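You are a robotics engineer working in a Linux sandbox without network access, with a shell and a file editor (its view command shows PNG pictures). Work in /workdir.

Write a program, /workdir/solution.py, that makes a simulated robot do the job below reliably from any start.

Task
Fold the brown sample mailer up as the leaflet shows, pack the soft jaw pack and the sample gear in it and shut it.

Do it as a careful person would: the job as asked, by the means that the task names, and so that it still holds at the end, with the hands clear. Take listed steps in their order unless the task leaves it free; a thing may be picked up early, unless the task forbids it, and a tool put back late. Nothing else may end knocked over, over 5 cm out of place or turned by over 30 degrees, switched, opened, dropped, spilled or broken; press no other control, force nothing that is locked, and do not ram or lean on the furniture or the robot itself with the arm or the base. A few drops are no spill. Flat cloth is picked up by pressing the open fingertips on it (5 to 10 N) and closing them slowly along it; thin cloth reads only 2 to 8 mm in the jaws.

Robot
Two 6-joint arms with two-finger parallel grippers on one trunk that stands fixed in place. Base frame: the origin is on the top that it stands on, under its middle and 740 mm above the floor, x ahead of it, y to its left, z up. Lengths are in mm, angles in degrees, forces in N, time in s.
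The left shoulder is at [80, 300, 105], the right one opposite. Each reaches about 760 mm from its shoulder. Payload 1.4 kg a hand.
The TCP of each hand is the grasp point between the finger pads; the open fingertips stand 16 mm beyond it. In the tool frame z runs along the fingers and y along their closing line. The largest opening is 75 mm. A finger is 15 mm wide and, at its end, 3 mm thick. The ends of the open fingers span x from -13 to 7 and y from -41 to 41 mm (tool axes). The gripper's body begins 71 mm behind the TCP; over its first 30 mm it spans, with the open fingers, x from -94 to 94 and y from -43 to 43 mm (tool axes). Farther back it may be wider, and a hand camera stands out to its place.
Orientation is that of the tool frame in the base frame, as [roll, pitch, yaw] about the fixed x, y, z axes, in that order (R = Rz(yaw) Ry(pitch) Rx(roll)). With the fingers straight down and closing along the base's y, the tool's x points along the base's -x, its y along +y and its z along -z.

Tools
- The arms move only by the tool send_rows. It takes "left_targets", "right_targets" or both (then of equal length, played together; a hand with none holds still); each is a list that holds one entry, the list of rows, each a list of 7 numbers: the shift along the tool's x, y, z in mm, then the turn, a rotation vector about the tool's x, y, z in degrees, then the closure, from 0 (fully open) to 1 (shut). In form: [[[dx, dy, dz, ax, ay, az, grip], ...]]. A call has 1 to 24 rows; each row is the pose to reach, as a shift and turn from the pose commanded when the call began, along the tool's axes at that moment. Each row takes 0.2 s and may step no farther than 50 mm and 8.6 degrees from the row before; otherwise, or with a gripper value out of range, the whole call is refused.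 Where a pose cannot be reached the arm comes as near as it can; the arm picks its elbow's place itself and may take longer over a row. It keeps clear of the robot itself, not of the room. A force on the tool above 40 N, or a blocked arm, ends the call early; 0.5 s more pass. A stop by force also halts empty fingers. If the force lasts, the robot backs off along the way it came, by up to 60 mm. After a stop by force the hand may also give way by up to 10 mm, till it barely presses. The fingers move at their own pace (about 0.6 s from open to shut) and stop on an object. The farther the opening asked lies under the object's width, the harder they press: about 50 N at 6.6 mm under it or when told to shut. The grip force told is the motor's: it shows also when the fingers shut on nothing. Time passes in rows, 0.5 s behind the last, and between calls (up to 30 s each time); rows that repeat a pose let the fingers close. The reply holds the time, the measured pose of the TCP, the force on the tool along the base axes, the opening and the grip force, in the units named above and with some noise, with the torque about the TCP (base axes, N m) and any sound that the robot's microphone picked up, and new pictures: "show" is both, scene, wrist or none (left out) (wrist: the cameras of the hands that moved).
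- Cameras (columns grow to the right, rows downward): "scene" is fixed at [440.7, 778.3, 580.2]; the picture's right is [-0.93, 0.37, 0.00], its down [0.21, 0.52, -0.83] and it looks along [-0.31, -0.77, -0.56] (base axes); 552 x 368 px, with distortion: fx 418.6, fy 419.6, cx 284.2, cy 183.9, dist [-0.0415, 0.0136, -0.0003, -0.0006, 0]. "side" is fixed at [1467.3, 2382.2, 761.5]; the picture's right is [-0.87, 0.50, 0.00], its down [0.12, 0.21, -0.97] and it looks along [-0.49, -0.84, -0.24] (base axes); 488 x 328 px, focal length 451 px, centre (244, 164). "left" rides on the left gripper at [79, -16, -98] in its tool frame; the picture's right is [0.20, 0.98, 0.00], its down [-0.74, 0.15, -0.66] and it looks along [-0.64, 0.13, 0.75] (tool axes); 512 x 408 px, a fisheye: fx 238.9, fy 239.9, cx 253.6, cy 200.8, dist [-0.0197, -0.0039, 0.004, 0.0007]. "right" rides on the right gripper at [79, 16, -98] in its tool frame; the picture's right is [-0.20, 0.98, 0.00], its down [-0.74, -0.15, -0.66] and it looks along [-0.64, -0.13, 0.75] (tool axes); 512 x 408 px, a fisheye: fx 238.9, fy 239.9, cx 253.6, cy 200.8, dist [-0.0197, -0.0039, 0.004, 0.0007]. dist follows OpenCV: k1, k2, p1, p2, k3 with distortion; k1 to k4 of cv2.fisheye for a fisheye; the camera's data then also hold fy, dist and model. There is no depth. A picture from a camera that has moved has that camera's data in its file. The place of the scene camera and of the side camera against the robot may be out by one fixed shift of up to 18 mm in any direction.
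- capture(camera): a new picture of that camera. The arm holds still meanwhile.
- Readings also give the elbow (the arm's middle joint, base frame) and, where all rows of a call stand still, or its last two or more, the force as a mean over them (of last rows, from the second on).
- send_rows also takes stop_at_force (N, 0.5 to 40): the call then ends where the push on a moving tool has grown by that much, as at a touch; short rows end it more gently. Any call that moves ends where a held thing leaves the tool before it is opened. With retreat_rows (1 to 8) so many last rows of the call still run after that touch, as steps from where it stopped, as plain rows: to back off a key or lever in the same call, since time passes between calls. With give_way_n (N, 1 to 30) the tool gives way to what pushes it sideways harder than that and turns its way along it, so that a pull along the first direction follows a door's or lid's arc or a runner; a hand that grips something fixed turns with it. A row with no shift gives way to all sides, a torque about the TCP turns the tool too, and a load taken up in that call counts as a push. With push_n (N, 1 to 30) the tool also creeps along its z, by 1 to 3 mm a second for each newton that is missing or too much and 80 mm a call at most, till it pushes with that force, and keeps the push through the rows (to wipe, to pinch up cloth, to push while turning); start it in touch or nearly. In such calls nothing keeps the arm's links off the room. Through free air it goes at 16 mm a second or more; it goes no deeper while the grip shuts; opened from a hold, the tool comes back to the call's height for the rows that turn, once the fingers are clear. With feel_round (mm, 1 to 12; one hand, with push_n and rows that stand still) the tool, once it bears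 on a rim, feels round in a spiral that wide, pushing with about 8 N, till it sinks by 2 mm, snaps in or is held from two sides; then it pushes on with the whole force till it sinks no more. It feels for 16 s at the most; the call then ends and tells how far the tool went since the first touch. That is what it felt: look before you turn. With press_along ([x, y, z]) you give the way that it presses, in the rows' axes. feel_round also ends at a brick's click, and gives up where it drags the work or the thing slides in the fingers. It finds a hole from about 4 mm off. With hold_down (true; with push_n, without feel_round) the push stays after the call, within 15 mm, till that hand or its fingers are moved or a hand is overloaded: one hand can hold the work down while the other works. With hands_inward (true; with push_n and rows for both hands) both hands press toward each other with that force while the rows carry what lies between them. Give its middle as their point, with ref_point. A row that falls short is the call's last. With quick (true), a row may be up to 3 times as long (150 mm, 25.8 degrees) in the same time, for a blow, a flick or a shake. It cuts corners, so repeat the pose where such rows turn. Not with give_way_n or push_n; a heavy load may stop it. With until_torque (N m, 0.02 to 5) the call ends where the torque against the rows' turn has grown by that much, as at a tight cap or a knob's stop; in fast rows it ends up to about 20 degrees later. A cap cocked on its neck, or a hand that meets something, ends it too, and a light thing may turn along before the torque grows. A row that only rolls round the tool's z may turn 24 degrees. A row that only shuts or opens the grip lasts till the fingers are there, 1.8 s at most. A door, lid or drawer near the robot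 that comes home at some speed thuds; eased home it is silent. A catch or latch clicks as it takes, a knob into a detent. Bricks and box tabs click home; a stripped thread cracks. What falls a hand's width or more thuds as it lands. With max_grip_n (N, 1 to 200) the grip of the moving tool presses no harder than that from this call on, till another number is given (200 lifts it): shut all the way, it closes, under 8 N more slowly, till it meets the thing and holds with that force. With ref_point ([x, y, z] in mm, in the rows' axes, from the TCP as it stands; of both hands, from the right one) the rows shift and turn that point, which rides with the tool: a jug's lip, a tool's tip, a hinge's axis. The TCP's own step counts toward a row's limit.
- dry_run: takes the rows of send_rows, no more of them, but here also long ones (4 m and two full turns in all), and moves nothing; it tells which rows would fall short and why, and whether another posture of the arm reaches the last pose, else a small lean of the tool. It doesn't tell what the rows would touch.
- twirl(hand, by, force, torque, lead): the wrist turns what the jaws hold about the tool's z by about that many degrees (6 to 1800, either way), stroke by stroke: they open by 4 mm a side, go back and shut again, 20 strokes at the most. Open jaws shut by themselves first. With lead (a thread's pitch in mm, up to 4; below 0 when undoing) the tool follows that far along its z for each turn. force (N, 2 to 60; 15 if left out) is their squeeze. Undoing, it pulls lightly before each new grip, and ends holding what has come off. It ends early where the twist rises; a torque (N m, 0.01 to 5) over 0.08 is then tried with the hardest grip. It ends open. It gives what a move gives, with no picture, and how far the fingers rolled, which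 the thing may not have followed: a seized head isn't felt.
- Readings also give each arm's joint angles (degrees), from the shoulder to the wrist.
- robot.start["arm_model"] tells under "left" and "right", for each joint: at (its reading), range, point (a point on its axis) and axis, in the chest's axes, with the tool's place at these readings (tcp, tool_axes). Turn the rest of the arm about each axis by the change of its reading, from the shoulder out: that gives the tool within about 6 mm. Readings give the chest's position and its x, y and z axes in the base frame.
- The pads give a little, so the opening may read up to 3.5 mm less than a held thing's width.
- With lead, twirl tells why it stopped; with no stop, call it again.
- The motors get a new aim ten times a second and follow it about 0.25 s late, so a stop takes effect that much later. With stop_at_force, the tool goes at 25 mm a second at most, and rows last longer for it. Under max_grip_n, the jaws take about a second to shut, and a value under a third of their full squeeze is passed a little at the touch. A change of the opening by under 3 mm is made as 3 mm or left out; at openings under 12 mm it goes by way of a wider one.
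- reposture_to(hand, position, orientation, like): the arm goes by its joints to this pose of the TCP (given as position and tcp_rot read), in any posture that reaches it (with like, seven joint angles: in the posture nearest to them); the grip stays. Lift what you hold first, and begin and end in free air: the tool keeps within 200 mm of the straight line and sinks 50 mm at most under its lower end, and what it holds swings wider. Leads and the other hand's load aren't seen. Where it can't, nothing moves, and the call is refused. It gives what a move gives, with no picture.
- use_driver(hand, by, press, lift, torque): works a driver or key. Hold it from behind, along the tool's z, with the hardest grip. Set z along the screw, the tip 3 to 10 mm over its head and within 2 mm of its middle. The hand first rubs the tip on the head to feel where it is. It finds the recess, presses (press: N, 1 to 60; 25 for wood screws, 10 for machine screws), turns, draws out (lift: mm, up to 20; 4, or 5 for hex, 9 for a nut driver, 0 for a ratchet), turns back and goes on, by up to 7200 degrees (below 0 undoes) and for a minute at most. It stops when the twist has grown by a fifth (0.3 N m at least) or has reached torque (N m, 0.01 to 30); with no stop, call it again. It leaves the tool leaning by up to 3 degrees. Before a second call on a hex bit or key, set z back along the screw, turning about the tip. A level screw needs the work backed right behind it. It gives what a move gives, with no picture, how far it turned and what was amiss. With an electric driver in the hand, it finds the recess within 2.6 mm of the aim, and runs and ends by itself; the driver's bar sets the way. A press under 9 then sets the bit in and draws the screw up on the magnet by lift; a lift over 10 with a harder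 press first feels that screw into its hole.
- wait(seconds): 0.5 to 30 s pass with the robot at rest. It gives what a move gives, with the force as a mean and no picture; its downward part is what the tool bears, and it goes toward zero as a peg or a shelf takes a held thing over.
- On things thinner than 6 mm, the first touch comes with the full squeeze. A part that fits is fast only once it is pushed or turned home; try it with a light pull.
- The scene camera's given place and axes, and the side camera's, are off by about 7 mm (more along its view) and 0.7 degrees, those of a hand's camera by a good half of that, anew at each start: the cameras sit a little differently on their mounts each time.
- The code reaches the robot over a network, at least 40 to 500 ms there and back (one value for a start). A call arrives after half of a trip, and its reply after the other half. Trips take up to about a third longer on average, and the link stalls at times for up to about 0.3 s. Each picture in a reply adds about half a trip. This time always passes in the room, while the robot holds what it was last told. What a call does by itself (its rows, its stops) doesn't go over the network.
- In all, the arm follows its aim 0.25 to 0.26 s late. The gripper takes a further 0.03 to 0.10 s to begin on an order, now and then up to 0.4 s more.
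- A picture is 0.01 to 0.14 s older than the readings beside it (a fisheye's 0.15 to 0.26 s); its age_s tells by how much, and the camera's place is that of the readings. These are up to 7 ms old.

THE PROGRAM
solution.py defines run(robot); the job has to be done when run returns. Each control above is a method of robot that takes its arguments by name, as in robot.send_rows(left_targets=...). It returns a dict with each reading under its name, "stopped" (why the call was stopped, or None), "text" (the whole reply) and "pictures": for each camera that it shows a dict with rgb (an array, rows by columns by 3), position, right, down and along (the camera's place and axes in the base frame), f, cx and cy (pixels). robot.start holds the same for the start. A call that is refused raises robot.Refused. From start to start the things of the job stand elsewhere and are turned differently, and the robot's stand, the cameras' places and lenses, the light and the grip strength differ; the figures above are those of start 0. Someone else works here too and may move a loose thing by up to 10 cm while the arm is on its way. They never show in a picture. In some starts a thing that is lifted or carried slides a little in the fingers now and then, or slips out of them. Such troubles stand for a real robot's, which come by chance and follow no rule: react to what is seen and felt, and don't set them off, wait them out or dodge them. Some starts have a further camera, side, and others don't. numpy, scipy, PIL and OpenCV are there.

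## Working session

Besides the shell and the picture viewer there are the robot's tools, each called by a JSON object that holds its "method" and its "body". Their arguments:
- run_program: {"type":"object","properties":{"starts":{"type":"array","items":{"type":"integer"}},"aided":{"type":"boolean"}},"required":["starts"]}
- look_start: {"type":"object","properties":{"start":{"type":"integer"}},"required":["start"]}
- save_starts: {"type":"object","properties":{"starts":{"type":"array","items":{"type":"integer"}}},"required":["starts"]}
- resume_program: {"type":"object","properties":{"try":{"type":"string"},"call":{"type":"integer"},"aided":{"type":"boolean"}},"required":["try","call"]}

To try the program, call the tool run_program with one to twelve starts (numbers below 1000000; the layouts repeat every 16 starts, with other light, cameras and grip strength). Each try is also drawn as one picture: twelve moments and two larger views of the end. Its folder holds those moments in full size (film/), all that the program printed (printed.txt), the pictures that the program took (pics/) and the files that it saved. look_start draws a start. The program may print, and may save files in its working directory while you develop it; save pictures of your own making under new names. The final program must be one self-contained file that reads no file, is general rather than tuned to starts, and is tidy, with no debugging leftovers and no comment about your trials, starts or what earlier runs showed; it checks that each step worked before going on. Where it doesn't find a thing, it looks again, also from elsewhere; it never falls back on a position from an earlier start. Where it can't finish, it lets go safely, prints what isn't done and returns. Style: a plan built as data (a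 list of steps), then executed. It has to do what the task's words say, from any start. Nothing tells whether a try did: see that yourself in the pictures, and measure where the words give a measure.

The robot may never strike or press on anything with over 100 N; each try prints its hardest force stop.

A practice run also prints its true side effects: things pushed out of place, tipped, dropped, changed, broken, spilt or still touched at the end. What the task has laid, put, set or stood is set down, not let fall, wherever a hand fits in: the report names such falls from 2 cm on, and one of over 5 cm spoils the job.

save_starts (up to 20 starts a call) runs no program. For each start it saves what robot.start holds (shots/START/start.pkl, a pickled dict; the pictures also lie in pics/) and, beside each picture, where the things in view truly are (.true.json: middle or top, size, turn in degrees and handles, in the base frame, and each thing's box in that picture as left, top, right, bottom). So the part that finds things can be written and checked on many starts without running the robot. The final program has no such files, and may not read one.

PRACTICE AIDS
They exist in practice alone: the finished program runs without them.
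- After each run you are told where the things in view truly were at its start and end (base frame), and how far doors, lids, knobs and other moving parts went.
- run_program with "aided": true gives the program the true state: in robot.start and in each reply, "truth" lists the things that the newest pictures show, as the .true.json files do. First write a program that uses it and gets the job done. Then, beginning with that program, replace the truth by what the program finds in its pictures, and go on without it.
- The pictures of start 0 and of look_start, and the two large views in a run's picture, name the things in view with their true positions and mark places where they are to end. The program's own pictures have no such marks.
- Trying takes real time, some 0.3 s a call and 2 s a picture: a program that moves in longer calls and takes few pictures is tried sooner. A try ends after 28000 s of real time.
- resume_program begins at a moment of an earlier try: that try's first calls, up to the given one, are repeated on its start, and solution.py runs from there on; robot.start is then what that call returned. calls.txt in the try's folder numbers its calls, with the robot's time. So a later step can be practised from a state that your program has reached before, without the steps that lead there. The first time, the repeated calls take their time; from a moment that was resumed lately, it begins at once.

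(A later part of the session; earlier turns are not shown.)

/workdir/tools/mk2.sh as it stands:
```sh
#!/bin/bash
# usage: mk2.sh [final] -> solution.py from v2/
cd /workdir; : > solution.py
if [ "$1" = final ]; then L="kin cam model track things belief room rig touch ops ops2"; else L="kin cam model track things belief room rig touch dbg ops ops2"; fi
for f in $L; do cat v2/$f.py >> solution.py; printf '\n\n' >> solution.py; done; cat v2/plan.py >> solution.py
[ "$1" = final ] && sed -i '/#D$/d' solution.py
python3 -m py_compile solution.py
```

```bash
cd /workdir; tail -n 120 runs/085_start7010/status.txt | cut -c1-220
```

```text
0@26 
1@28 
2@61 gear 0.95 [0. 1.] gear 0.95 [0. 0.] aside [ 280. -340.    1.]
  failed 72 left [117.5  35. ] -1 at-4.5 w60.5 z-0.5 w52.6 g0.0
  failed 82 front=9 left [117.5  35. ] -1 at-3.7 w61.9 z-0.4 w52.3 g0.0
3@92 front=23 left [117.5  35. ] -1 at-5.3 w58.3 z-0.4 w56.2 g10.5
4@106 front=76 
   99 butt l(71,52,7) e(-5,2,2) w74.9 front=28 
   101 50 l(51,52,31) e(-8,2,-2) w74.9 front=56
5@126 tuck=12 carry left [-1, -35, 8] 19/19 right [-283.    0.] 1 at-2.3 at-6.1 w55.7 z-0.3 w51.1 g11.9
Could not stand the back wall up yet: stopped in row 8 (right hand): the force on the tool passed its limit at 40 N (the readings are from after the stop); the commanded pose is now the measured one.
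  134 back=-0[87?] lid=-0[-24?] tuck=12[5?] lbe=0[-35?] rbe=0[-35?] 132!stopped in row 8 (right hand): the force on the tool passed its limit 
6@167 front=68[75] back=88 lbe=-40 rw=-5[0] 141l:0.55/228 141r:0.58/337 
   150 swung r(-46,-57,150) e(-2,-2,-0) w0.0 front=68 back=90 lid=8 tuck=16 
   152 left r(-199,-54,19) e(1,1,-3) w0.0 back=44 lid=1 
   154 in r(-101,-56,27) e(3,-1,2) w0.0  
   158 squashed r(-18,-56,24) e(-7,-1,-1) w0.0 back=148 lid=-35 tuck=12 lbe=-31 rbe=-31 rw=-6 
   160 squashed r(-17,-56,23) e(-7,-1,-2) w0.0 back=150 lid=-39 lbe=-40 rbe=-40
7@194 front=76 back=82 lid=-24 tuck=12 lbe=-36 ri=11 rbe=-35 rw=-1 carry left [-1, 35, 8] 13/21 carry right [-1, -35, 8] 5/5 left [  36.  -225.7] -1 at-3.3 w57.8 z0.2 w57.6 g14.1
8@205 li=12 right [ 36.  225.7] 1 at-4.3 w54.2 z0.0 w54.0 g3.4
9@225 front=66 lfe=87 lbe=91
10@245 back=68[74] rfe=88 rbe=90 243l:0.56/470
11@282 back=89 lfe=87 
   258 righted r(-20,97,20) e(1,1,-4) w2.6 front=87 back=91 
   264 clamped r(-1,98,12) e(1,2,-2) w2.2  walls 87.7 88.4 
   269 roll5 l(28,-102,71) e(1,1,-0) w58.3 lfe=90 ro=90 rt=7 ri=21 
   271 roll9 l(-35,-86,23) e(-1,9,2) w23.0 rt=94 ri=68 
   273 squeezed l(-37,-91,24) e(-3,4,4) w8.4 rt=72 ri=109 275!heard: click, click 
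   276 pressed l(-33,-95,8) e(1,-0,-3) w9.4 rt=90 ri=91
12@306 lt=85[90] li=95[90] walls 89.3 88.9 
   293 roll5 r(28,104,71) e(2,1,-1) w58.3 lo=90 lt=8 li=22 lfe=90 
   295 roll9 r(-34,88,23) e(0,-7,2) w23.3 lt=97 li=64 
   297 squeezed r(-35,94,25) e(-1,-1,5) w8.4 lt=70 li=110 299!heard: click, click 
   300 pressed r(-34,98,9) e(-0,3,-2) w9.4 lt=85 li=95
13@336 li=94 pack 0.92 [-3.  0.] pack 0.88 [1. 1.] aside [300. 350.   0.] pack 0.91 [ 0. -2.] pack 0.85 [-2. -1.] z51 w44.9 inside 0.80
14@368 lt=86 gear 0.94 [-5.  3.] gear 0.94 [0. 3.] z52 w51.4 inside 0.92
15@384 lid=-20 tuck=9 lw=90 
   380 wing held r(-61,61,134) e(3,2,1) w17.3 back=91 lid=-11 tuck=3 lw=159
16@400 lid=-20 tuck=9 rw=91 
   396 wing held l(-61,-59,132) e(3,0,-1) w17.3 lid=-11 tuck=3 rw=160
17@417 lid=-22 tuck=60 holder [-11.3 -96.4  62.4] 
   412 bent r(-91,11,165) e(0,-1,3) w2.2 front=90 back=89 lid=-28 tuck=105
18@439 lid=91 tuck=88 holder [ -9.6 -96.9  61.8] 
   428 shut5 r(27,6,111) e(1,1,1) w36.2 lid=52 tuck=108 
   430 shut7 r(35,5,83) e(-1,1,1) w36.7 lid=68
The mailer is folded, packed and shut.
real 1009s cpu 46s
```

```bash
cd /workdir; cp -r v2 /tmp/v2_pre_final; mv impatient /tmp/impatient_ctl; tools/mk2.sh final; wc solution.py; sed -n 1,420p solution.py
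```

```text
 1806 11531 84846 solution.py
"""Folds the brown sample mailer, packs the soft jaw pack and the sample gear in it, and shuts it.

Lengths are in mm, angles in degrees, forces in N. The mailer's frame lies in the middle of its base, with x towards the front wall.
The hands' cameras follow the card's edges, which also tells how far the arms are from where they read.
"""
import copy
import re
from collections import namedtuple

import cv2
import numpy as np
from numpy.linalg import inv, norm
from scipy.spatial import cKDTree
from scipy.spatial.transform import Rotation

# ---------------------------------------------------------------- Poses and the arms' kinematics

SIDES = ("left", "right")
OTHER = {"left": "right", "right": "left"}
SIGN = {"left": 1, "right": -1}
X, Y, Z = np.eye(3)
LO = np.array([-148, -88, 2, -88, 2, -118.0])
HI = np.array([173, 118, 175, 88, 178, 118.0])


def rot(axis, deg):
    K, a = np.cross(np.eye(3), axis), np.radians(deg)[..., None, None]
    return np.eye(3) + np.sin(a) * K + (1 - np.cos(a)) * (K @ K)


def pose(R=np.eye(3), p=(0, 0, 0)):
    T = np.zeros(R.shape[:-2] + (4, 4))
    T[..., :3, :3], T[..., :3, 3], T[..., 3, 3] = R, p, 1
    return T


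def place_at(x, y, yaw):
    return pose(rot(Z, yaw), (x, y, 0))


def moved(T, p):
    return np.asarray(p, float) @ T[:3, :3].T + T[:3, 3]


def nudge(T, x):
    """T shifted by x[:3] and turned by x[3:] in its own axes."""
    return T @ pose(Rotation.from_rotvec(np.radians(x[3:6])).as_matrix(), x[:3])


def difference(A, B):
    """The nudge that takes A to B."""
    D = inv(A) @ B
    return np.r_[D[:3, 3], np.degrees(Rotation.from_matrix(D[:3, :3]).as_rotvec())]


def between(A, B, t):
    return nudge(A, difference(A, B) * t)


def apart(A, B):
    """The distance and the angle between two poses."""
    return norm(difference(A, B).reshape(2, 3), axis=1)


def wrapped(deg):
    return (deg + 180) % 360 - 180


def links(side, q):
    """The frames of upper arm, forearm, wrist, the wrist's centre and tool; q may be a stack of joint angles."""
    g, q = SIGN[side], np.asarray(q).T
    frames = [pose(rot(Z, -g * q[0]), (60, 300 * g, 105)) @ pose(rot(Y, q[1]), (20, 0, 0))]
    for step in (pose(rot(Y, q[2]), (0, 0, 264)), pose(rot(Y, q[3]), (-60, 0, 245)), pose(rot(X, g * (90 - q[4])), (0, 0, 74)),
                 pose(rot(Z, -g * q[5])) @ pose(p=(44, 0, 166.3))):
        frames.append(frames[-1] @ step)
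    return frames


def fk(side, q):
    return links(side, q)[-1]


def ik(side, T):
    """The joint angles for a pose of the tool; NaN if it is too far away."""
    g = SIGN[side]
    W = moved(T, (-44, 0, -166.3)) - (60, 300 * g, 105)
    yaw = np.degrees(np.arctan2(W[1], W[0]))
    R = rot(Z, -yaw) @ T[:3, :3]
    pitch, swing = np.degrees(np.arctan2(R[0, 2], R[2, 2])) % 360, -np.degrees(np.arcsin(R[1, 2]))
    R = (rot(Y, pitch) @ rot(X, swing)).T @ R
    r, _, h = (np.hypot(W[0], W[1]) - 20, 0, W[2]) - rot(Y, pitch) @ (0, 0, 74)
    a, b = 264.0, np.hypot(245, 60)
    cosine = (r * r + h * h - a * a - b * b) / (2 * a * b)
    bend = np.arccos(cosine) if abs(cosine) <= 1 else np.nan
    shoulder = np.degrees(np.arctan2(r, h) - np.arctan2(b * np.sin(bend), a + b * np.cos(bend)))
    elbow = np.degrees(bend + np.arctan2(60, 245))
    return np.array([-g * yaw, shoulder, elbow, pitch - shoulder - elbow, 90 - g * swing, -g * np.degrees(np.arctan2(R[1, 0], R[0, 0]))])


TIP = pose(p=(1.5, 0, 16))


def jacobian(side, q):
    """Shift (mm) and turn (rad) of the point between the fingertips per radian of each joint."""
    g, (*frames, tool) = SIGN[side], links(side, q)
    axes = [-g * Z, *(F[:3, 1] for F in frames[:3]), -g * frames[3][:3, 0], -g * frames[3][:3, 2]]
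    points = [(60, 300 * g, 0), *(F[:3, 3] for F in frames), frames[3][:3, 3]]
    return np.c_[np.cross(axes, (tool @ TIP)[:3, 3] - np.array(points)), axes].T


def hand(p, yaw, ahead=0.0, aside=0.0):
    """Fingertips at p, the camera looking along yaw; the fingers lean ahead, then to their left."""
    return pose(rot(Z, yaw) @ rot(X, aside) @ rot(Y, 180 - ahead), p)


# ---------------------------------------------------------------- Cameras


class Cam:
    """A picture with its lens and its place (T: camera frame in the base frame)."""

    def __init__(self, pic):
        self.rgb = np.asarray(pic["rgb"])
        R = np.c_[pic["right"], pic["down"], pic["along"]]
        u, _, vt = np.linalg.svd(R)
        self.T = pose(u @ vt, pic["position"])
        self.f = np.array([pic["f"], pic.get("fy", pic["f"])], float)
        self.c = np.array([pic["cx"], pic["cy"]], float)
        self.k = np.zeros(5)
        k = np.asarray(pic.get("dist", []), float)
        self.k[:len(k)] = k
        self.fisheye = pic.get("model") == "fisheye"
        self.h, self.w = self.rgb.shape[:2]

    def pixel(self, P):
        """Pixels of points given in the camera's frame."""
        k = self.k
        if self.fisheye:
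            r = np.maximum(np.hypot(P[..., 0], P[..., 1]), 1e-9)
            t = np.arctan2(r, P[..., 2])
            t2 = np.minimum(t * t, 2.5)
            xy = P[..., :2] * (t * (1 + t2 * (k[0] + t2 * (k[1] + t2 * (k[2] + t2 * k[3])))) / r)[..., None]
        else:
            z = np.maximum(P[..., 2], 1e-3)
            x, y = P[..., 0] / z, P[..., 1] / z
            r2 = np.minimum(x * x + y * y, 2.0)
            g = 1 + r2 * (k[0] + r2 * (k[1] + r2 * k[4]))
            xy = np.stack([x * g + 2 * k[2] * x * y + k[3] * (r2 + 2 * x * x), y * g + k[2] * (r2 + 2 * y * y) + 2 * k[3] * x * y], -1)
        return xy * self.f + self.c

    def project(self, P, T=None):
        T = self.T if T is None else T
        return self.pixel((np.asarray(P, float) - T[:3, 3]) @ T[:3, :3])

    def ray(self, uv):
        """Unit rays in the camera's frame."""
        want = (np.asarray(uv, float) - self.c) / self.f
        xy = want.copy()
        for _ in range(8):
            if self.fisheye:
                t = np.maximum(norm(xy, axis=-1, keepdims=True), 1e-9)
                P = np.concatenate([xy * np.sin(t) / t, np.cos(t)], -1)
            else:
                P = np.concatenate([xy, np.ones_like(xy[..., :1])], -1)
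            xy = xy + want - (self.pixel(P) - self.c) / self.f
        return P / norm(P, axis=-1, keepdims=True)

    def on_level(self, uv, z, T=None):
        T = self.T if T is None else T
        d = self.ray(uv) @ T[:3, :3].T
        return T[:3, 3] + d * ((z - T[2, 3]) / d[..., 2:])


# ---------------------------------------------------------------- The mailer

CARD = 3.0


def build_panels():
    """name: (parent, a point of the crease, the way out from it, outline on the flat blank)."""
    def whole(half):
        return half + [(x, -y) for x, y in reversed(half)]

    panels = {
        "base": (None, (0, 0), (1, 0), [(57, -98.3), (57, 98.3), (-57, 98.3), (-57, -98.3)]),
        "front": ("base", (57, 0), (1, 0), whole([(57, 95), (118, 95)])),
        "back": ("base", (-57, 0), (-1, 0), whole([(-57, 95), (-118.5, 95)])),
        "lid": ("back", (-118.5, 0), (-1, 0), whole([(-118.5, 87), (-228, 87)])),
        "tuck": ("lid", (-228, 0), (-1, 0), whole([(-228, 82.7), (-261.7, 82.5), (-271.5, 79.8), (-280.2, 70.9), (-283, 61)])),
    }
    ear = [(60.4, 95), (60.8, 145.8), (62, 147.7), (99.9, 147.7), (114.1, 122.7), (115.8, 95)]
    wing = [(-120.9, 87), (-123.6, 101), (-133.6, 115.1), (-150.9, 129.4), (-167.1, 139.2), (-203.1, 139.2), (-221.8, 87)]
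    for side, s in SIGN.items():
        def put(name, parent, y, outline):
            panels[f"{side} {name}"] = (parent, (0, s * y), (0, s), [(a, s * b) for a, b in outline])

        put("outer", "base", 98.3, [(57.6, 98.3), (58, 159.5), (-58, 159.5), (-57.6, 98.3)])
        put("top", f"{side} outer", 159.5, [(54, 159.5), (54, 166.3), (-54, 166.3), (-54, 159.5)])
        put("inner", f"{side} top", 166.3, [(54, 166.3), (51.1, 225.7), (-51.1, 225.7), (-54, 166.3)])
        put("front ear", "front", 95, ear)
        put("back ear", "back", 95, [(-a, b) for a, b in ear])
        put("wing", "lid", 87, wing)
    return {k: (p, np.array([*h, CARD / 2]), np.array([*u, 0.0]), np.array(o, float)) for k, (p, h, u, o) in panels.items()}


PANELS = build_panels()
NAMES = list(PANELS)


def borne_by(name):
    """The numbers of a panel and of all that hang on it."""
    return [NAMES.index(name)] + [i for n in NAMES if PANELS[n][0] == name for i in borne_by(n)]


def folded(angles):
    """For each panel, what takes its points on the flat blank to their place in the mailer's frame."""
    out = {}
    for name, (parent, hinge, way, _) in PANELS.items():
        if parent is None:
            out[name] = np.eye(4)
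        elif not angles.get(name):
            out[name] = out[parent]
        else:
            R = rot(np.cross(way, Z), angles[name])
            out[name] = out[parent] @ pose(R, hinge - R @ hinge)
    return out


def depth_inside(outline, xy):
    """How far points lie inside a convex outline (below 0 outside)."""
    d = np.roll(outline, -1, 0) - outline
    n = np.c_[-d[:, 1], d[:, 0]] / norm(d, axis=1)[:, None]
    n *= np.sign(((outline.mean(0) - outline) * n).sum(1))[:, None]
    return (xy @ n.T - (outline * n).sum(1)).min(-1)


def build_edges(step=4.0):
    """Points along the blank's edges and creases: their panel, the panel that the crease folds (0 for none), place, outward normal."""
    rows = []

    def add(panel, fold, a, b, inner):
        length = norm(b - a)
        n = np.array([b[1] - a[1], a[0] - b[0]]) / length
        n *= np.sign((a - inner) @ n)
        for t in np.arange(2.5, length - 2, step * (2 if fold else 1)):
            rows.append((panel, fold, *(a + (b - a) * t / length), *n))

    for i, (parent, _, _, outline) in list(enumerate(PANELS.values()))[1:]:
        for a, b in zip(outline, outline[1:]):
            add(i, 0, a, b, outline.mean(0))
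        add(i, i, outline[-1], outline[0], outline.mean(0))
        add(NAMES.index(parent), i, outline[0], outline[-1], PANELS[parent][3].mean(0))
    for corner in ((1, 1), (1, -1), (-1, 1), (-1, -1)):
        slot = np.array([(18, 89.6), (18, 94.3), (42, 94.3), (42, 89.6), (18, 89.6)]) * corner
        for a, b in zip(slot, slot[1:]):
            add(0, 0, a, b, a + b - slot[:4].mean(0))
    rows = np.array(rows)
    panel, fold, xy, normal = rows[:, 0].astype(int), rows[:, 1].astype(int), rows[:, 2:4], rows[:, 4:]
    joined = np.any([depth_inside(p[3], xy + 0.8 * normal) > 0 for p in PANELS.values()], 0) & (panel > 0)
    notch = (xy[:, 0] > 110) & (abs(xy[:, 1]) < 12)
    tab = (abs(xy[:, 1]) > 225) & (abs(abs(xy[:, 0]) - 30) < 12)
    keep = (fold > 0) | ~(joined | notch | tab)
    return panel[keep], fold[keep], np.c_[xy, 0 * fold][keep], np.c_[normal, 0 * fold][keep]


EDGE_PANEL, EDGE_FOLD, EDGE_PLACE, EDGE_NORMAL = build_edges()


# ---------------------------------------------------------------- Finding the card in pictures


class View(Cam):
    """A picture made ready for finding the card's edges in it."""

    def __init__(self, pic, cast=0.0):
        super().__init__(pic)
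        rgb = cv2.GaussianBlur(self.rgb.astype(np.float32), (0, 0), 0.7)
        rgb *= 210 / np.percentile(rgb.max(2), 90)
        r, g, b = self.logs = np.log(rgb + 15).transpose(2, 0, 1)
        self.tones = np.dstack([(r + g + b) / 3, 2.5 * (r - g), 1.5 * (g - b)])
        self.brown = np.clip((cv2.GaussianBlur(r - g, (0, 0), 1) - cast - 0.01) / 0.1, 0, 1)
        dark = cv2.morphologyEx(((rgb.max(2) < 88) & (self.brown < 0.7)).astype(np.uint8), cv2.MORPH_OPEN, np.ones((5, 5), np.uint8))
        self.blind = cv2.dilate(dark, np.ones((7, 7), np.uint8)).astype(np.float32)

    def colour_cast(self):
        """How much redder than usual the green table looks."""
        r, g, b = self.logs
        table = (r < g) & (g - b > 0.1) & (self.blind == 0)
        return np.median((r - g)[table]) + 0.11 if table.mean() > 0.02 else 0.0

    def hide(self, points, T):
        """Marks what lies behind a convex body as not to be seen."""
        hull = cv2.convexHull(self.project(points, T).round().astype(np.int32))
        cv2.fillConvexPoly(self.blind, hull, 1)
        cv2.polylines(self.blind, [hull], True, 1, 5)


def placed(frames, panel, P):
    F = np.array([frames[n] for n in NAMES])[panel]
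    return np.einsum("nij,nj->ni", F[:, :3, :3], P) + F[:, :3, 3]


def visible_edges(angles, eye, panels):
    """The edges of these panels that the eye sees: their numbers, their places on the flat blank, and whether other card lies behind them."""
    frames = folded(angles)
    eyes = np.array([moved(inv(frames[n]), eye) for n in NAMES])
    to_eye = eyes[EDGE_PANEL] - EDGE_PLACE
    bend = np.array([angles.get(n, 0) for n in NAMES])[EDGE_FOLD]
    face = np.where(to_eye[:, 2] > CARD / 2, 1, -1)
    face = np.where((EDGE_FOLD == 0) & ((to_eye * EDGE_NORMAL).sum(1) > 0), -face, face)
    flat = EDGE_PLACE + CARD / 2 * ((1 + face)[:, None] * Z - (face * np.tan(np.radians(np.clip(bend, -120, 120)) / 2))[:, None] * EDGE_NORMAL)
    P, hidden, backed = placed(frames, EDGE_PANEL, flat), False, False
    for i, (name, e) in enumerate(zip(NAMES, eyes)):
        p = moved(inv(frames[name]), P)
        share = (e[2] - CARD / 2) / np.where(abs(e[2] - p[:, 2]) < 1e-6, 1e-6, e[2] - p[:, 2])
        depth = np.where((share > 0) & (EDGE_PANEL != i), depth_inside(PANELS[name][3], e[:2] + share[:, None] * (p[:, :2] - e[:2])), -99)
        hidden |= (depth > np.where(abs(p[:, 2] - CARD / 2) < 2, 1, -1.5)) & (share < 1)
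        backed |= (depth > 1) & (share > 1)
    seen = np.nonzero(~hidden & np.isin(EDGE_PANEL, panels) & ((EDGE_FOLD == 0) | (abs(bend) > 30) & (abs(bend) < 120)))[0]
    return seen, flat[seen], backed[seen]


def match_edges(view, T, angles, panels, reach):
    """Seeks each visible edge across its course; T is the camera in the mailer's frame."""
    frames = folded(angles)
    edge, flat, backed = visible_edges(angles, T[:3, 3], panels)
    panel, N = EDGE_PANEL[edge], EDGE_NORMAL[edge]
    uv, along, out = (view.project(placed(frames, panel, flat + d), T) for d in (0, np.cross(N, Z), N))
    along = (along - uv) / np.maximum(norm(along - uv, axis=1, keepdims=True), 1e-6)
    n = along[:, ::-1] * (1, -1)
    out = ((out - uv) * n).sum(1)
    n *= np.where(out < 0, -1, 1)[:, None]
    steps = np.arange(-reach - 2, reach + 2.01, 0.5)
    line = uv[:, None] + n[:, None] * steps[:, None]
    tones = sum(remapped(view.tones, line + k * along[:, None]) for k in (-1.5, 0, 1.5)) / 3
    slope = norm(tones[:, :-4] - tones[:, 4:], axis=2)
    brown = remapped(view.brown, line)
    brown = np.pad(brown, ((0, 0), (2, 2)), "edge")
    either = (EDGE_FOLD[edge] > 0) | (abs(out) < 0.15)
    slope *= np.where(either[:, None], np.maximum(brown[:, :-8], brown[:, 8:]), brown[:, :-8]) > 0.5
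    slope[remapped(view.blind, line, 1)[:, 2:-2] > 0.01] = 0
    peak = np.where((slope[:, 1:-1] >= slope[:, :-2]) & (slope[:, 1:-1] >= slope[:, 2:]) & (slope[:, :-2] * slope[:, 2:] > 0), slope[:, 1:-1], 0)
    j = (np.minimum(peak, 0.2 + 0.2 * peak) * (1 - 0.4 * (steps[3:-3] / reach) ** 2)).argmax(1)
    a, b, c = (slope[np.arange(len(j)), j + k] for k in range(3))
    offset = steps[3:-3][j] + 0.25 * np.clip((a - c) / np.minimum(a - 2 * b + c, -1e-6), -2, 2)
    seen = remapped(view.blind, uv[:, None], 1)[:, 0] < 0.01
    found = seen & (peak.max(1) > 0.07)
    return dict(edge=edge, panel=panel, flat=flat, backed=backed, seen=seen, found=found, at=uv + n * offset[:, None], normal=n, offset=offset, uv=uv, strength=b)


def remapped(image, uv, outside=0.0):
    if not len(uv):
        return np.zeros(uv.shape[:2] + image.shape[2:])
    return cv2.remap(image, uv.astype(np.float32), None, cv2.INTER_LINEAR, borderValue=outside)


def scan_fold(view, T, angles, panels, name, doubt):
    """The angle of a fold at which these panels fit the picture best, or None if no angle stands out."""
    tries, merits = np.arange(-56, 93 if name == "lid" else 124, 2.0), []
    for angle in tries:
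        m = match_edges(view, T, {**angles, name: angle}, panels, 2.5)
        support = m["found"] * np.minimum(m["strength"] / 0.2, 1) * np.exp(-(m["offset"] / 1.8) ** 2)
        cell = np.unique(m["uv"][m["seen"]] // 5 @ (1, 1000), return_inverse=True)[1]
        merits.append((np.bincount(cell, support[m["seen"]]) / np.bincount(cell) - 0.4).sum())
    merits = np.array(merits) - np.minimum(0.4 * ((tries - angles[name]) / doubt) ** 2, 7)
    best = merits.argmax()
    return tries[best] if merits[best] > merits[abs(tries - tries[best]) > 9].max() + 3 else None


def seek_card(views, angles, about, mm, deg):
    """The place of the mailer, within so many mm and degrees, where its outline parts brown from other colours best."""
    frames = folded(angles)
    for step in (18, 6):
        grid = np.stack(np.meshgrid(*[np.arange(-r, r + 1, d) for r, d in ((mm, step), (mm, step), (deg, step / 3))]), -1).reshape(-1, 3) + about
        turn, merit = np.exp(1j * np.radians(grid[:, 2:])), 0
        for view in views:
            edge, flat, backed = visible_edges(angles, moved(inv(place_at(*about)), view.T[:3, 3]), range(1, len(NAMES)))
            pick = np.nonzero(~backed)[0][::4]
            brown = view.brown - 0.5
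            brown[view.blind > 0] = 0
            for side in (1, -1):
                P = placed(frames, EDGE_PANEL[edge[pick]], flat[pick] - side * 0.7 * step * EDGE_NORMAL[edge[pick]])
                xy = (P[:, 0] + 1j * P[:, 1]) * turn + grid[:, :1] + 1j * grid[:, 1:2]
                uv = view.project(np.dstack([xy.real, xy.imag, 0 * xy.real + P[:, 2]]))
                merit = merit + side * remapped(brown, uv).sum(1)
        about, mm, deg = grid[merit.argmax()], step, step / 2
    return about


def fit_card(view, state, panels, cov, reaches):
    """Fits what state(x) gives, the camera in the mailer's frame and the folds, to the picture's edges."""
    x, prior = np.zeros(len(cov)), inv(cov)
    for reach in reaches:
        m = match_edges(view, *state(x), panels, reach)
        ok = m["found"]

        def miss(x):
            T, angles = state(x)
            return ((view.project(placed(folded(angles), m["panel"][ok], m["flat"][ok]), T) - m["at"][ok]) * m["normal"][ok]).sum(1)

        soft, r = reach / 5, miss(x)
        J = np.array([(miss(x + 0.01 * e) - r) / 0.01 for e in np.eye(len(x))]).T
        for _ in range(5):
            w = np.minimum(m["strength"][ok] / 0.25, 1) / (1 + (r / soft) ** 2) / (3 * soft) ** 2
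            H = J.T @ (J * w[:, None]) + prior
            x = x - np.linalg.solve(H, J.T @ (w * r) + prior @ x)
            r = miss(x)
    m = match_edges(view, *state(x), panels, 3)
    good = m["found"] & (abs(m["offset"]) < 1.3)
    return dict(x=x, cov=inv(H), good=good, seen=m["seen"], score=good.sum() / max(m["seen"].sum(), 1), match=m)


def find_fingertips(view, mount, width):
    """Pixels of the two open fingertips; mount is the camera in the tool's frame."""
    grey = view.rgb.astype(np.float32).max(2)
    found = []
    for s in (1, -1):
        tip, root = view.project([(6, s * (width / 2 + 1.2), 15.5), (6, s * (width / 2 + 3), 0)], mount)
        way = (tip - root) / norm(tip - root)
        grid = np.stack(np.meshgrid(np.arange(-32, 32, 0.25), np.arange(-45, 28, 0.25)), -1)
```

```bash
cd /workdir; sed -n 420,950p solution.py
```

```text
        grid = np.stack(np.meshgrid(np.arange(-32, 32, 0.25), np.arange(-45, 28, 0.25)), -1)
        uv = tip + grid[..., :1] * (way[1], -way[0]) + grid[..., 1:] * way
        patch = remapped(grey, uv)
        level = (np.percentile(patch[:40], 12) + np.median(patch[-120:])) / 2
        count, labels, stats, _ = cv2.connectedComponentsWithStats((patch < level).astype(np.uint8))
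        if count < 2:
            return None
        finger = labels == 1 + stats[1:, cv2.CC_STAT_AREA].argmax()
        last = np.nonzero(finger.any(1))[0].max()
        if not finger[0].any() or not 40 < last < len(patch) - 8:
            return None
        middle = int(round(np.nonzero(finger[last - 10:last + 1])[1].mean()))
        found.append(uv[last, middle])
    return np.array(found)


# ---------------------------------------------------------------- Finding the things to pack

# size: length, width (across the grip) and height. turns: the yaws of the hand, against the thing's own, that can grip it.
Thing = namedtuple("Thing", "name size outline turns colour")
PACK = Thing("soft jaw pack", (85, 45, 20), ((42.5, 22.5), (-42.5, 22.5), (-42.5, -22.5), (42.5, -22.5)), (0, 180),
             lambda r, g, b: (b - g > 0.15) & (b - r > 0.3))
GEAR = Thing("sample gear", (52, 52, 18), tuple((25 * np.cos(a), 25 * np.sin(a)) for a in np.arange(16) * np.pi / 8), range(0, 360, 10),
             lambda r, g, b: (g - b > 0.4) & (r - g > 0.15) & (r - b > np.interp(r, [4.6, 5.3], [0.98, 0.75])))


def find_thing(view, thing, about, reach, sure=0, floor=0.0):
    """Where the thing's shape covers its colour best, within reach of a point: how well (0 to 1), and its place.

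    Glare counts as its colour within the shape alone. Farther than sure from the point, the table has to show round it."""
    mask = cv2.morphologyEx(thing.colour(*view.logs).astype(np.uint8), cv2.MORPH_CLOSE, np.ones((7, 7), np.uint8))
    corners = np.array([(x, y, floor + z) for x, y in thing.outline for z in (0, thing.size[2])])
    glare = (view.logs[0] > 5.35) & (mask == 0)
    clear = (view.blind == 0) | (mask > 0) | glare

    def shape(place, scale=1.0):
        image = np.zeros_like(mask)
        uv = view.project(moved(place_at(*place), corners * (scale, scale, 1)))
        cv2.fillConvexPoly(image, cv2.convexHull(np.clip(8 * uv, -8000, 12000).astype(np.int32)), 1, shift=3)
        return image > 0

    def merit(place):
        inside = shape(place)
        both, size = np.count_nonzero(inside & blob), np.count_nonzero(inside)
        covered, hidden = both + min(np.count_nonzero(inside & glare), 5 * both), np.count_nonzero(inside & ~clear)
        return covered / (max(size - 0.7 * hidden, 0.8 * size, 150) + np.count_nonzero(blob) - both)

    grid = np.stack(np.meshgrid(*[np.arange(c - reach, c + reach, 3.0) for c in about[:2]]), -1)
    hints = mask + glare * cv2.dilate(mask, np.ones((25, 25), np.uint8))
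    plan = remapped(hints.astype(np.float32), view.project(np.dstack([grid, np.full(grid.shape[:2], floor + 0.7 * thing.size[2])])))
    peaks = cv2.GaussianBlur(plan, (0, 0), 4) - cv2.GaussianBlur(plan, (0, 0), 12)
    found = [(0, None)]
    while peaks.max() > 0.25 and len(found) < 5:
        centre = grid.reshape(-1, 2)[peaks.argmax()]
        peaks[norm(grid - centre, axis=2) < 45] = 0
        blob = (mask > 0) & np.any([shape((*centre, yaw), 1.6) for yaw in range(0, 180, 30)], 0)
        place = max((np.r_[centre, yaw] for yaw in range(0, 180, 20)), key=merit)
        for step in (8, 8, 4, 4, 2, 2, 1, 1):
            for axis in np.eye(3):
                place = max((place + k * step * axis for k in (0, 1, -1)), key=merit)
        around = shape(place, 1.6) & ~shape(place) & clear
        on_table = around.any() and np.mean((view.brown + mask)[around] == 0) > 0.3
        likely = on_table or norm(place[:2] - about[:2]) < sure
        found.append((merit(place) * (floor > 0 or likely and not shape(place)[[0, -1]].any()), place))
    return max(found, key=lambda pair: pair[0])


def litter(view, spots, radius, besides):
    """The share of the table round each spot that isn't bare; what lies at the points besides doesn't count."""
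    disc = np.array([(x, y) for x in range(-radius, radius + 1, 4) for y in range(-radius, radius + 1, 4) if np.hypot(x, y) <= radius])
    xy = spots[:, None] + disc
    tones = remapped(view.tones, view.project(np.dstack([xy, 0 * xy[..., 0]])))
    odd = (abs(tones - np.median(tones, (0, 1))) > (0.45, 0.25, 0.25)).any(2)
    return (odd & (norm(xy[:, :, None] - besides, axis=3).min(2) > 20)).mean(1)


# ---------------------------------------------------------------- What is known of the arms and the mailer

FOLDS = NAMES[1:]


def slopes(f, x, h=0.01):
    y = f(x)
    return np.array([(f(x + h * e) - y) / h for e in np.eye(len(x))]).T


class Belief:
    """A Kalman filter over each arm's hidden errors, the mailer's place and the angles of its folds."""

    JOINTS = {"left": slice(0, 6), "right": slice(18, 24)}
    STAND = {"left": slice(6, 12), "right": slice(24, 30)}
    MOUNT = {"left": slice(12, 18), "right": slice(30, 36)}
    PLACE, ANGLES = slice(36, 39), slice(39, None)

    def __init__(self, mounts):
        arm = [1, 0.5, 0.7, 2.5, 1.5, 1.7, 3, 3, 2, 0.2, 0.4, 0.5, 4, 4, 6, 0.4, 0.4, 0.4]
        self.P = np.diag(np.r_[arm, arm, 10, 10, 3, np.full(len(FOLDS), 0.2)] ** 2)
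        self.x = np.zeros(len(self.P))
        for s in SIDES:
            self.x[self.STAND[s]] = (0, 0, -1.5, 0, -0.7, 0)
        self.mounts = mounts

    def mailer(self, x=None):
        return place_at(*(self.x if x is None else x)[self.PLACE])

    def place(self):
        return self.x[self.PLACE].copy()

    def angles(self):
        return dict(zip(FOLDS, self.x[self.ANGLES]))

    def unsure(self):
        """The folds that have yet to be sought in a picture, with their doubts."""
        return {name: doubt for name, doubt in zip(FOLDS, np.sqrt(self.P.diagonal()[self.ANGLES])) if doubt > 5}

    def known_panels(self):
        return list(set(range(len(NAMES))).difference(*map(borne_by, self.unsure())))

    def tool(self, s, q, x=None):
        """Where the tool truly is when the joints read q."""
        x = self.x if x is None else x
        return nudge(np.eye(4), x[self.STAND[s]]) @ fk(s, q + x[self.JOINTS[s]])

    def joints(self, s, T):
        """What the joints read when the tool truly is at T."""
        return ik(s, inv(nudge(np.eye(4), self.x[self.STAND[s]])) @ T) - self.x[self.JOINTS[s]]

    def mount(self, s, x=None):
        return nudge(self.mounts[s], (self.x if x is None else x)[self.MOUNT[s]])

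    def eye(self, s, q, x=None):
        """The hand's camera in the mailer's frame."""
        return inv(self.mailer(x)) @ self.tool(s, q, x) @ self.mount(s, x)

    def measure(self, f, value, doubt):
        H = slopes(f, self.x)
        K = self.P @ H.T @ inv(H @ self.P @ H.T + np.diag(np.full(len(H), doubt) ** 2))
        self.x = self.x + K @ (value - f(self.x))
        self.P = self.P - K @ H @ self.P

    def see_fingertips(self, views):
        """Takes in where most pictures of one hand show its open fingertips; False if too few agree."""
        view, s = views[0], views[0].side
        tips = [(6, k * (view.opening / 2 + 1.2), 15.5) for k in (1, -1)]
        found = np.array([pixels for pixels in (find_fingertips(view, self.mount(s), view.opening) for view in views) if pixels is not None])
        if len(found) < 2:
            return False
        alike = norm(found[:, None] - found, axis=3) < 1.5
        if alike.sum(1).max(0).min() < 2:
            return False
        pixels = [found[alike[alike[..., k].sum(1).argmax(), :, k], k].mean(0) for k in (0, 1)]
        self.measure(lambda x: view.project(tips, self.mount(s, x)).ravel(), np.ravel(pixels), 0.3)
        return True

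    def feel_height(self, s, q, z):
        """Takes in that the fingertips bear on something of a known height."""
        self.measure(lambda x: (self.tool(s, q, x) @ TIP)[2, 3:], z, 1.0)

    def shake(self, mm, deg):
        """The mailer may have slid."""
        self.P[self.PLACE, self.PLACE] += np.diag([mm, mm, deg]) ** 2

    def loosen(self, names, deg):
        """These folds may have changed."""
        for name in names:
            i = self.ANGLES.start + FOLDS.index(name)
            self.P[i, i] = max(self.P[i, i], deg ** 2)

    def assume(self, i, value, doubt):
        self.x[i], self.P[i], self.P[:, i] = value, 0, 0
        self.P[i, i] = doubt ** 2

    def put(self, place, mm, deg):
        for k, doubt in enumerate((mm, mm, deg)):
            self.assume(self.PLACE.start + k, place[k], doubt)

    def moved_to(self, place):
        """A copy of the belief that has the mailer roughly at another place."""
        other = copy.deepcopy(self)
        other.put(place, 12, 4)
        return other

    def expect(self, name, angle, doubt):
        self.assume(self.ANGLES.start + FOLDS.index(name), angle, doubt)

    def fit(self, view):
        """Fits a picture of the mailer; accept() takes the result in."""
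        s, q = view.side, view.joints
        T, angles = self.eye(s, q), self.x[self.ANGLES]
        H = slopes(lambda x: np.r_[difference(T, self.eye(s, q, x)), x[self.ANGLES]], self.x)
        S = H @ self.P @ H.T + np.diag(np.r_[[0.6] * 3, [0.25] * 3, [0.3] * len(FOLDS)] ** 2)
        spread = 1.5 * np.sqrt(np.trace(S[:3, :3])) + 4 * np.sqrt(np.trace(S[3:6, 3:6]))
        reaches = [r for r in (20, 12) if r < 2.5 * spread] + [7, 4, 2.5]

        def state(d):
            return nudge(T, d), dict(zip(FOLDS, angles + d[6:]))

        fit = fit_card(view, state, self.known_panels(), S, reaches)
        K = self.P @ H.T @ inv(S)
        return dict(fit, state=state(fit["x"]), mean=self.x + K @ fit["x"], spread=self.P - K @ (S - fit["cov"]) @ K.T)

    def accept(self, fit):
        self.x, self.P = fit["mean"], fit["spread"]


# ---------------------------------------------------------------- Room to move


class Trouble(Exception):
    """A step has gone wrong; it may be tried again."""


class OutOfReach(Trouble):
    """An arm cannot get to where a step needs it."""


def rod(a, b, radius):
    """Balls (x, y, z, radius) that stand for a rod."""
    count = int(norm(np.subtract(b, a)) / max(1.4 * radius, 9)) + 2
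    return np.c_[np.linspace(a, b, count), np.full(count, radius)]


# Sections of a finger: z, how far its sloping edge stands out, half its thickness.
FINGER_SECTIONS = [(15, 5, 1.5), (4, 14, 2.5), (-7, 23, 4), (-20, 35, 6), (-35, 55, 9), (-51, 92, 11)]
FINGER_CORNERS = np.array([(x, y, z) for z, back, r in FINGER_SECTIONS for x in (-back, 7) for y in (0, 2 * r)])
FINGER_BALLS = np.vstack([rod((r - back, r, z), (7 - r, r, z), r) for z, back, r in FINGER_SECTIONS])
HAND_BALLS = np.vstack([rod((-81, y, -74), (-6, y, -74), 14) for y in (-32, 0, 32)] + [rod((10, 0, -118), (60, 0, -110), 12), rod((84, -16, -108), (84, 16, -108), 17)])
LINK_BALLS = [(4, rod((-44, 0, -105), (-44, 0, -190), 31)), (2, rod((-30, 0, 74), (-80, 0, 74), 36)), (2, rod((0, -12, 0), (0, 12, 0), 36)),
              (1, rod((-60, 0, 40), (-60, 0, 245), 30)), (0, rod((0, 0, 0), (0, 0, 264), 36))]
FIXED_BALLS = np.vstack([rod((0, 0, 25), (0, 0, 50), 47), rod((0, 0, 90), (0, 0, 520), 22)] + [[(60, y, 20, 48), (60, y, 105, 68)] for y in (300, -300)])
ARM_FOOT = np.array([(24, 201, 0), (96, 399, 50)])


def arm_balls(side, q, width):
    """For a stack of joint angles: the balls of fingers, hand, wrist (three parts), forearm and upper arm."""
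    frames = links(side, q)
    finger = FINGER_BALLS + np.multiply.outer(width * np.ones(len(q)), (0, 0.5, 0, 0))[:, None]
    parts = [(4, np.concatenate([finger, finger * (1, -1, 1, 1)], 1)), (4, HAND_BALLS)] + LINK_BALLS
    out = []
    for link, balls in parts:
        balls = balls + np.zeros((len(q), 1, 1))
        balls[..., :3] = balls[..., :3] @ frames[link][:, :3, :3].transpose(0, 2, 1) + frames[link][:, None, :3, 3]
        out.append(balls)
    return out


def ball_gaps(a, b):
    """How far each of the balls a is from the nearest of the balls b."""
    square = (a[..., :3] ** 2).sum(-1)[..., None] + (b[..., :3] ** 2).sum(-1)[..., None, :] - 2 * a[..., :3] @ b[..., :3].swapaxes(-1, -2)
    return (np.sqrt(abs(square)) - b[..., None, :, 3]).min(-1) - a[..., 3]


class Room:
    """What one arm has to keep clear of: the table with the things at its sides, the robot, these balls and the standing card."""

    def __init__(self, side, balls, mailer=np.eye(4), angles=()):
        self.side, self.balls = side, np.vstack([FIXED_BALLS, *balls])
        self.panels = [(inv(mailer @ F), PANELS[name][3]) for name, F in folded(dict(angles)).items() if abs(F - np.eye(4)).max() > 3]

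    def solid_gaps(self, balls):
        P = np.where((0, 1, 0), abs(balls[..., :3]), balls[..., :3])
        return np.minimum(ball_gaps(balls, self.balls), norm(P - np.clip(P, *ARM_FOOT), axis=-1) - balls[..., 3])

    def gaps(self, q, width):
        """The gap round each ball of the arm, the fingers' first, for a stack of joint angles."""
        *parts, upper = arm_balls(self.side, q, width)
        balls = np.concatenate(parts, 1)
        P = balls[..., :3]
        gap = np.minimum(P[..., 2] - np.where(abs(P[..., 1]) > 350, 40, CARD), np.where(abs(P[..., 1]) < 300, P[..., 0] + 50, 999))
        for frame, outline in self.panels:
            p = moved(frame, P)
            gap = np.minimum(gap, np.hypot(p[..., 2] - CARD / 2, np.minimum(depth_inside(outline, p[..., :2]), 0)) - CARD / 2)
        gap = np.minimum(gap - balls[..., 3], self.solid_gaps(balls))
        own = ball_gaps(np.concatenate(parts[:2], 1), np.concatenate([parts[-1], upper], 1))
        gap[:, :own.shape[1]] = np.minimum(gap[:, :own.shape[1]], own + 10)
        return gap

    def ease(self, q, width):
        """How far these joint angles keep from the joints' limits, the fingers from the robot, and the rest of the arm from all in the room."""
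        if np.isnan(q).any():
            return -999
        limits = np.minimum(q - LO - (0, 50, 20, 0, 15, 0), HI - q - (0, 0, 20, 0, 15, 0)).min()
        fingers = self.solid_gaps(arm_balls(self.side, q, width)[0]).min() - 15
        return min(limits, fingers, self.gaps(q, width)[:, 2 * len(FINGER_BALLS):].min())

    def route(self, qa, qb, widths):
        """Joint angles and openings along a clear way from qa to qb: straight, or bent at three knots by a random search."""
        times, rng = np.array([0, 0.2, 0.5, 0.8, 1]), np.random.default_rng(0)
        straight = qa + np.outer(times, qb - qa)

        def rate(knots):
            lengths = norm(np.diff(knots, axis=0) * (6, 6, 6, 4, 3.5, 2), axis=1) + 1
            t = np.interp(np.linspace(0, lengths.sum(), int(lengths.sum() / 14) + 3), np.r_[0, lengths.cumsum()], times)
            q, width = np.array([np.interp(t, times, joint) for joint in knots.T]).T, np.interp(t, (0, 1), widths)
            gap = self.gaps(q, width)
            least = gap.min(1)
            wanted = np.minimum(18, np.minimum(least[0] + 0.1 * np.arange(len(t)) ** 2, least[-1] + 0.1 * np.arange(len(t))[::-1] ** 2))
            return (np.maximum(24 - gap, 0) ** 3).sum() / 400 + lengths.sum(), (least - wanted).min(), q, width

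        best, centre = rate(straight), straight
        for turn in range(30):
            if best[1] > -1 - turn / 3:
                return best[2:]
            spread = 16 * 0.85 ** (turn % 10)
            tries = centre + np.pad(spread * (rng.normal(size=(16, 1, 6)) + rng.normal(size=(16, 3, 6))) * 0.7, ((0, 0), (1, 1), (0, 0)))
            tries[:, 1:-1] = np.clip(tries[:, 1:-1], LO + 7, HI - 7)
            rated = sorted(((rate(knots), knots) for knots in [centre, *tries]), key=lambda pair: pair[0][0])
            centre = np.average([knots for _, knots in rated[:3]], 0, (4, 2, 1))
            best = max([best, rated[0][0]], key=lambda result: result[1])
        raise OutOfReach(f"no clear way for the {self.side} hand")


# ---------------------------------------------------------------- Moving and looking

STIFFNESS = np.array([80, 80, 80, 10, 10, 10.0])
FRICTION = np.array([0.2, 0.4, 0.4, 0.3, 0.3, 0.35])
LONGEST_LEAD = 92
GOOD_FIT = 0.5

# In the mailer's frame: the pose of the point between the fingertips, the opening, and the force and the torque (N m) to press with.
Aim = namedtuple("Aim", "T width load", defaults=[np.zeros((2, 3))])


def pressing(aim, force, at=None):
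    """The aim with a further force, which acts at a point or else between the fingertips."""
    lever = np.zeros(3) if at is None else np.asarray(at) - aim.T[:3, 3]
    return aim._replace(load=aim.load + [force, np.cross(lever, force) / 1000])


def shifted(aim, by):
    return aim._replace(T=pose(p=by) @ aim.T)


def raised(aim, by):
    return shifted(aim, (0, 0, by))


def backed(aim, by):
    """The aim drawn back along the fingers."""
    return Aim(aim.T @ pose(p=(0, 0, -by)), aim.width)


def mirrored(aim, g):
    """The aim for the mailer's left side (g = 1), or its mirror image for the right side (g = -1)."""
    S = np.diag([1, g, 1, 1.0])
    return Aim(S @ aim.T @ S, aim.width, aim.load * [(1, g, 1), (g, 1, g)])


class Rig:
    """Moves the fingertips to true places in the mailer's frame, and keeps the belief up to date."""

    def __init__(self, robot):
        self.robot, self.last, self.clicks, self.attempt = robot, dict(robot.start), 0, 0
        self.things, self.held, self.inside = {}, {}, {}
        views = {s: View(robot.start["pictures"][s]) for s in SIDES}
        self.cast = {s: views[s].colour_cast() for s in SIDES}
        self.belief = Belief({s: inv(self.reading(s)) @ views[s].T for s in SIDES})
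        self.width = {s: self.opening(s) for s in SIDES}
        self.sent, self.goal, self.load, self.drag = {}, {}, {}, {}
        self.settle()

    def call(self, name, **args):
        try:
            reply = getattr(self.robot, name)(**args)
        except self.robot.Refused as refusal:
            raise Trouble(f"{name} was refused: {refusal}")
        self.last.update(reply)
        self.clicks += sum(line.count("click") for line in reply["text"].split("\n") if line.startswith("heard"))
        return reply

    def reading(self, s):
        return pose(Rotation.from_euler("xyz", self.last[s + "_tcp_rot"], degrees=True).as_matrix(), self.last[s + "_position"])

    def joints(self, s):
        return ik(s, self.reading(s))

    def opening(self, s):
        return self.last[s + "_gripper_width"]

    def tips(self, s):
        """Where the point between the fingertips is now, in the mailer's frame."""
        return inv(self.belief.mailer()) @ self.belief.tool(s, self.joints(s)) @ TIP

    def aim(self, s):
        """The aim that the hand was last sent to."""
        M = self.belief.mailer()
        return Aim(inv(M) @ self.belief.tool(s, self.goal[s]) @ TIP, self.width[s], self.load[s] @ M[:3, :3])

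    def on_table(self, T, width):
        """The aim for a pose that is given in the robot's frame."""
        return Aim(inv(self.belief.mailer()) @ T, width)

    def settle(self):
        """Makes the poses that the arms are in their commanded poses."""
        for s in SIDES:
            self.sent[s], self.goal[s], self.load[s], self.drag[s] = self.reading(s), self.joints(s), np.zeros((2, 3)), np.zeros(6)
            self.call("reposture_to", hand=s, position=list(self.last[s + "_position"]), orientation=list(self.last[s + "_tcp_rot"]))

    def tool(self, T):
        return self.belief.mailer() @ T @ inv(TIP)

    def solve(self, s, T):
        q = self.belief.joints(s, self.tool(T))
        if not ((LO < q) & (q < HI)).all():
            raise OutOfReach(f"the {s} hand cannot reach {self.tool(T)[:3, 3].round()}")
        return q

    def ease(self, s, aims, card=False):
        """How easily a hand reaches these aims; with card, the standing card counts too."""
        room = Room(s, [], self.belief.mailer(), self.belief.angles() if card else {})
        return room.ease(np.array([ik(s, self.tool(aim.T)) for aim in aims]), aims[0].width)

    def travel(self, s, aim, **options):
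        """Goes to an aim through free air."""
        M, other = self.belief.mailer(), OTHER[s]
        balls = [part[0] for part in arm_balls(other, [ik(other, self.tool(self.tips(other)))], self.opening(other))]
        balls += [(x, y, 0, thing.size[0] / 2 + 4) for thing, (x, y, _) in self.things.items()]
        self.solve(s, aim.T)
        q, widths = Room(s, balls, M, self.belief.angles()).route(ik(s, self.tool(self.aim(s).T)), ik(s, self.tool(aim.T)), (self.width[s], aim.width))
        way = [Aim(inv(M) @ T @ TIP, aim.width + 6 * np.trunc((width - aim.width) / 6)) for T, width in zip(fk(s, q), widths)]
        self.move({s: way[:0:-2][::-1] + [aim]}, 48, 12, **options)

    def move(self, paths, mm=25, deg=6, **options):
        """Plays a list of aims for each hand, in step with each other, at so many mm and degrees a row."""
        rows, here = {s: [] for s in paths}, {s: self.aim(s) for s in paths}
        try:
            for k in range(max(map(len, paths.values()))):
                there = {s: path[min(k, len(path) - 1)] for s, path in paths.items()}
                count = int(np.ceil(max(max(*apart(here[s].T, there[s].T) / (mm, deg), norm(here[s].load - there[s].load) / 5, 0.5) for s in paths)))
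                for s, (a, b) in ((s, (here[s], there[s])) for s in paths):
                    for t in np.arange(1, count + 1) / count:
                        load = (a.load + (b.load - a.load) * t) @ self.belief.mailer()[:3, :3].T
                        rows[s].append((self.command(s, self.solve(s, between(a.T, b.T, t)), load), b.width))
                here = there
            self.send(rows, **options)
        except Trouble:
            self.settle()
            raise

    def command(self, s, q, load):
        """The pose to command so that the soft joints come to q while the fingertips press with that load."""
        self.drag[s] = np.clip(self.drag[s] + (q - self.goal[s]) / 0.5, -1, 1)
        self.goal[s], self.load[s] = q, load
        J = jacobian(s, q)
        lead = J.T @ np.r_[load[0] / 1000, load[1]] / STIFFNESS
        lead /= max(1, norm(J[:3] @ lead) / LONGEST_LEAD)
        return fk(s, np.clip(q + np.degrees(lead) + FRICTION * self.drag[s], LO + 0.5, HI - 0.5))

    def send(self, rows, **options):
        """Sends poses with openings, cut into steps and calls that the robot takes."""
        steps, before = {s: [] for s in rows}, dict(self.sent)
        for row in zip(*rows.values()):
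            count = 1 + int(max(max(apart(before[s], T) / (48, 8.4)) for s, (T, _) in zip(rows, row)))
            for s, (T, width) in zip(rows, row):
                steps[s] += [(between(before[s], T, t), width) for t in np.arange(1, count + 1) / count]
                before[s] = T
        total = len(steps[next(iter(steps))])
        for k in range(0, total, 24):
            targets = {}
            for s, part in steps.items():
                targets[s + "_targets"] = [[[*difference(self.sent[s], T).tolist(), float(np.clip(1 - width / 75, 0, 1))] for T, width in part[k:k + 24]]]
                self.sent[s], self.width[s] = part[k:k + 24][-1]
            reply = self.call("send_rows", **targets, **options)
            let_slip = re.match(r"stopped in row (\d+).*left the tool", reply["stopped"] or "")
            if let_slip and not self.held:
                rest = {s: steps.get(s, [(self.sent[s], self.width[s])] * total)[min(k + int(let_slip[1]), total) - 1:] for s in SIDES}
                self.sent = {s: self.reading(s) for s in SIDES}
                return self.send(rest)
            if reply["stopped"]:
                raise Trouble(reply["stopped"])
            if "out of reach" in reply["text"]:
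                raise OutOfReach("a pose was out of reach")

    def shut(self, s):
        """Shuts the fingers where they are, and waits until they press."""
        self.send({s: [(self.sent[s], 0)]})
        for _ in range(4):
            if self.last[s + "_grasp_force"] < 8:
                self.wait(0.5)

    def wait(self, seconds):
        self.call("wait", seconds=seconds)

    def picture(self, s):
        """A picture from a hand's camera, with the joints' readings and the camera's true pose."""
        view = View(self.call("capture", camera=s)["pictures"][s], self.cast[s])
        view.side, view.joints, view.opening = s, self.joints(s), self.opening(s)
        view.T = self.belief.mailer() @ self.belief.eye(s, view.joints)
        for g in (1, -1):
            view.hide((FINGER_CORNERS + (0, self.opening(s) / 2, 0)) * (1, g, 1), self.belief.mount(s))
        return view

    def look(self, s):
        return self.study(self.picture(s))

    def study(self, view):
        """Takes in what a picture shows of the mailer, with the folds that are yet to be sought; False if it doesn't fit."""
        fit = self.belief.fit(view)
        if fit["score"] < 0.8:
            other = self.belief.moved_to(seek_card([view], self.belief.angles(), self.belief.place(), 18, 6))
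            if other.fit(view)["score"] > max(fit["score"] + 0.12, GOOD_FIT):
                self.belief, fit = other, other.fit(view)
        if fit["score"] < GOOD_FIT:
            return False
        belief = self.belief
        (eye, angles), sought = fit["state"], belief.unsure()
        for name, doubt in sought.items():
            if NAMES.index(PANELS[name][0]) in belief.known_panels():
                angle = scan_fold(view, eye, angles, belief.known_panels() + borne_by(name), name, doubt)
                if angle is not None:
                    angles[name] = angle
                    belief.expect(name, angle, 2)
        belief.accept(fit if sought == belief.unsure() else belief.fit(view))
        return True

    def seek(self, views, mm, deg):
        """Finds the mailer anew, within so many mm and degrees of where it was."""
        before = self.belief
        self.belief = before.moved_to(seek_card(views, before.angles(), before.place(), mm, deg))
        if any([self.study(view) for view in views]):
            return True
        self.belief = before
        return False


# ---------------------------------------------------------------- Bearing on flaps

CREASE = 1.05e-3 * np.pi / 180
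FINGERS = np.array([(x, g * np.interp(h, [0, 16, 36, 56], [2.5, 6, 12, 21]), -h) for h in range(0, 52, 2) for g in (1, 0, -1)
                    for x in np.linspace(-5.5 - np.interp(h, [0, 16, 36, 56], [0, 13, 31, 58]), 5.5, 8)])
```

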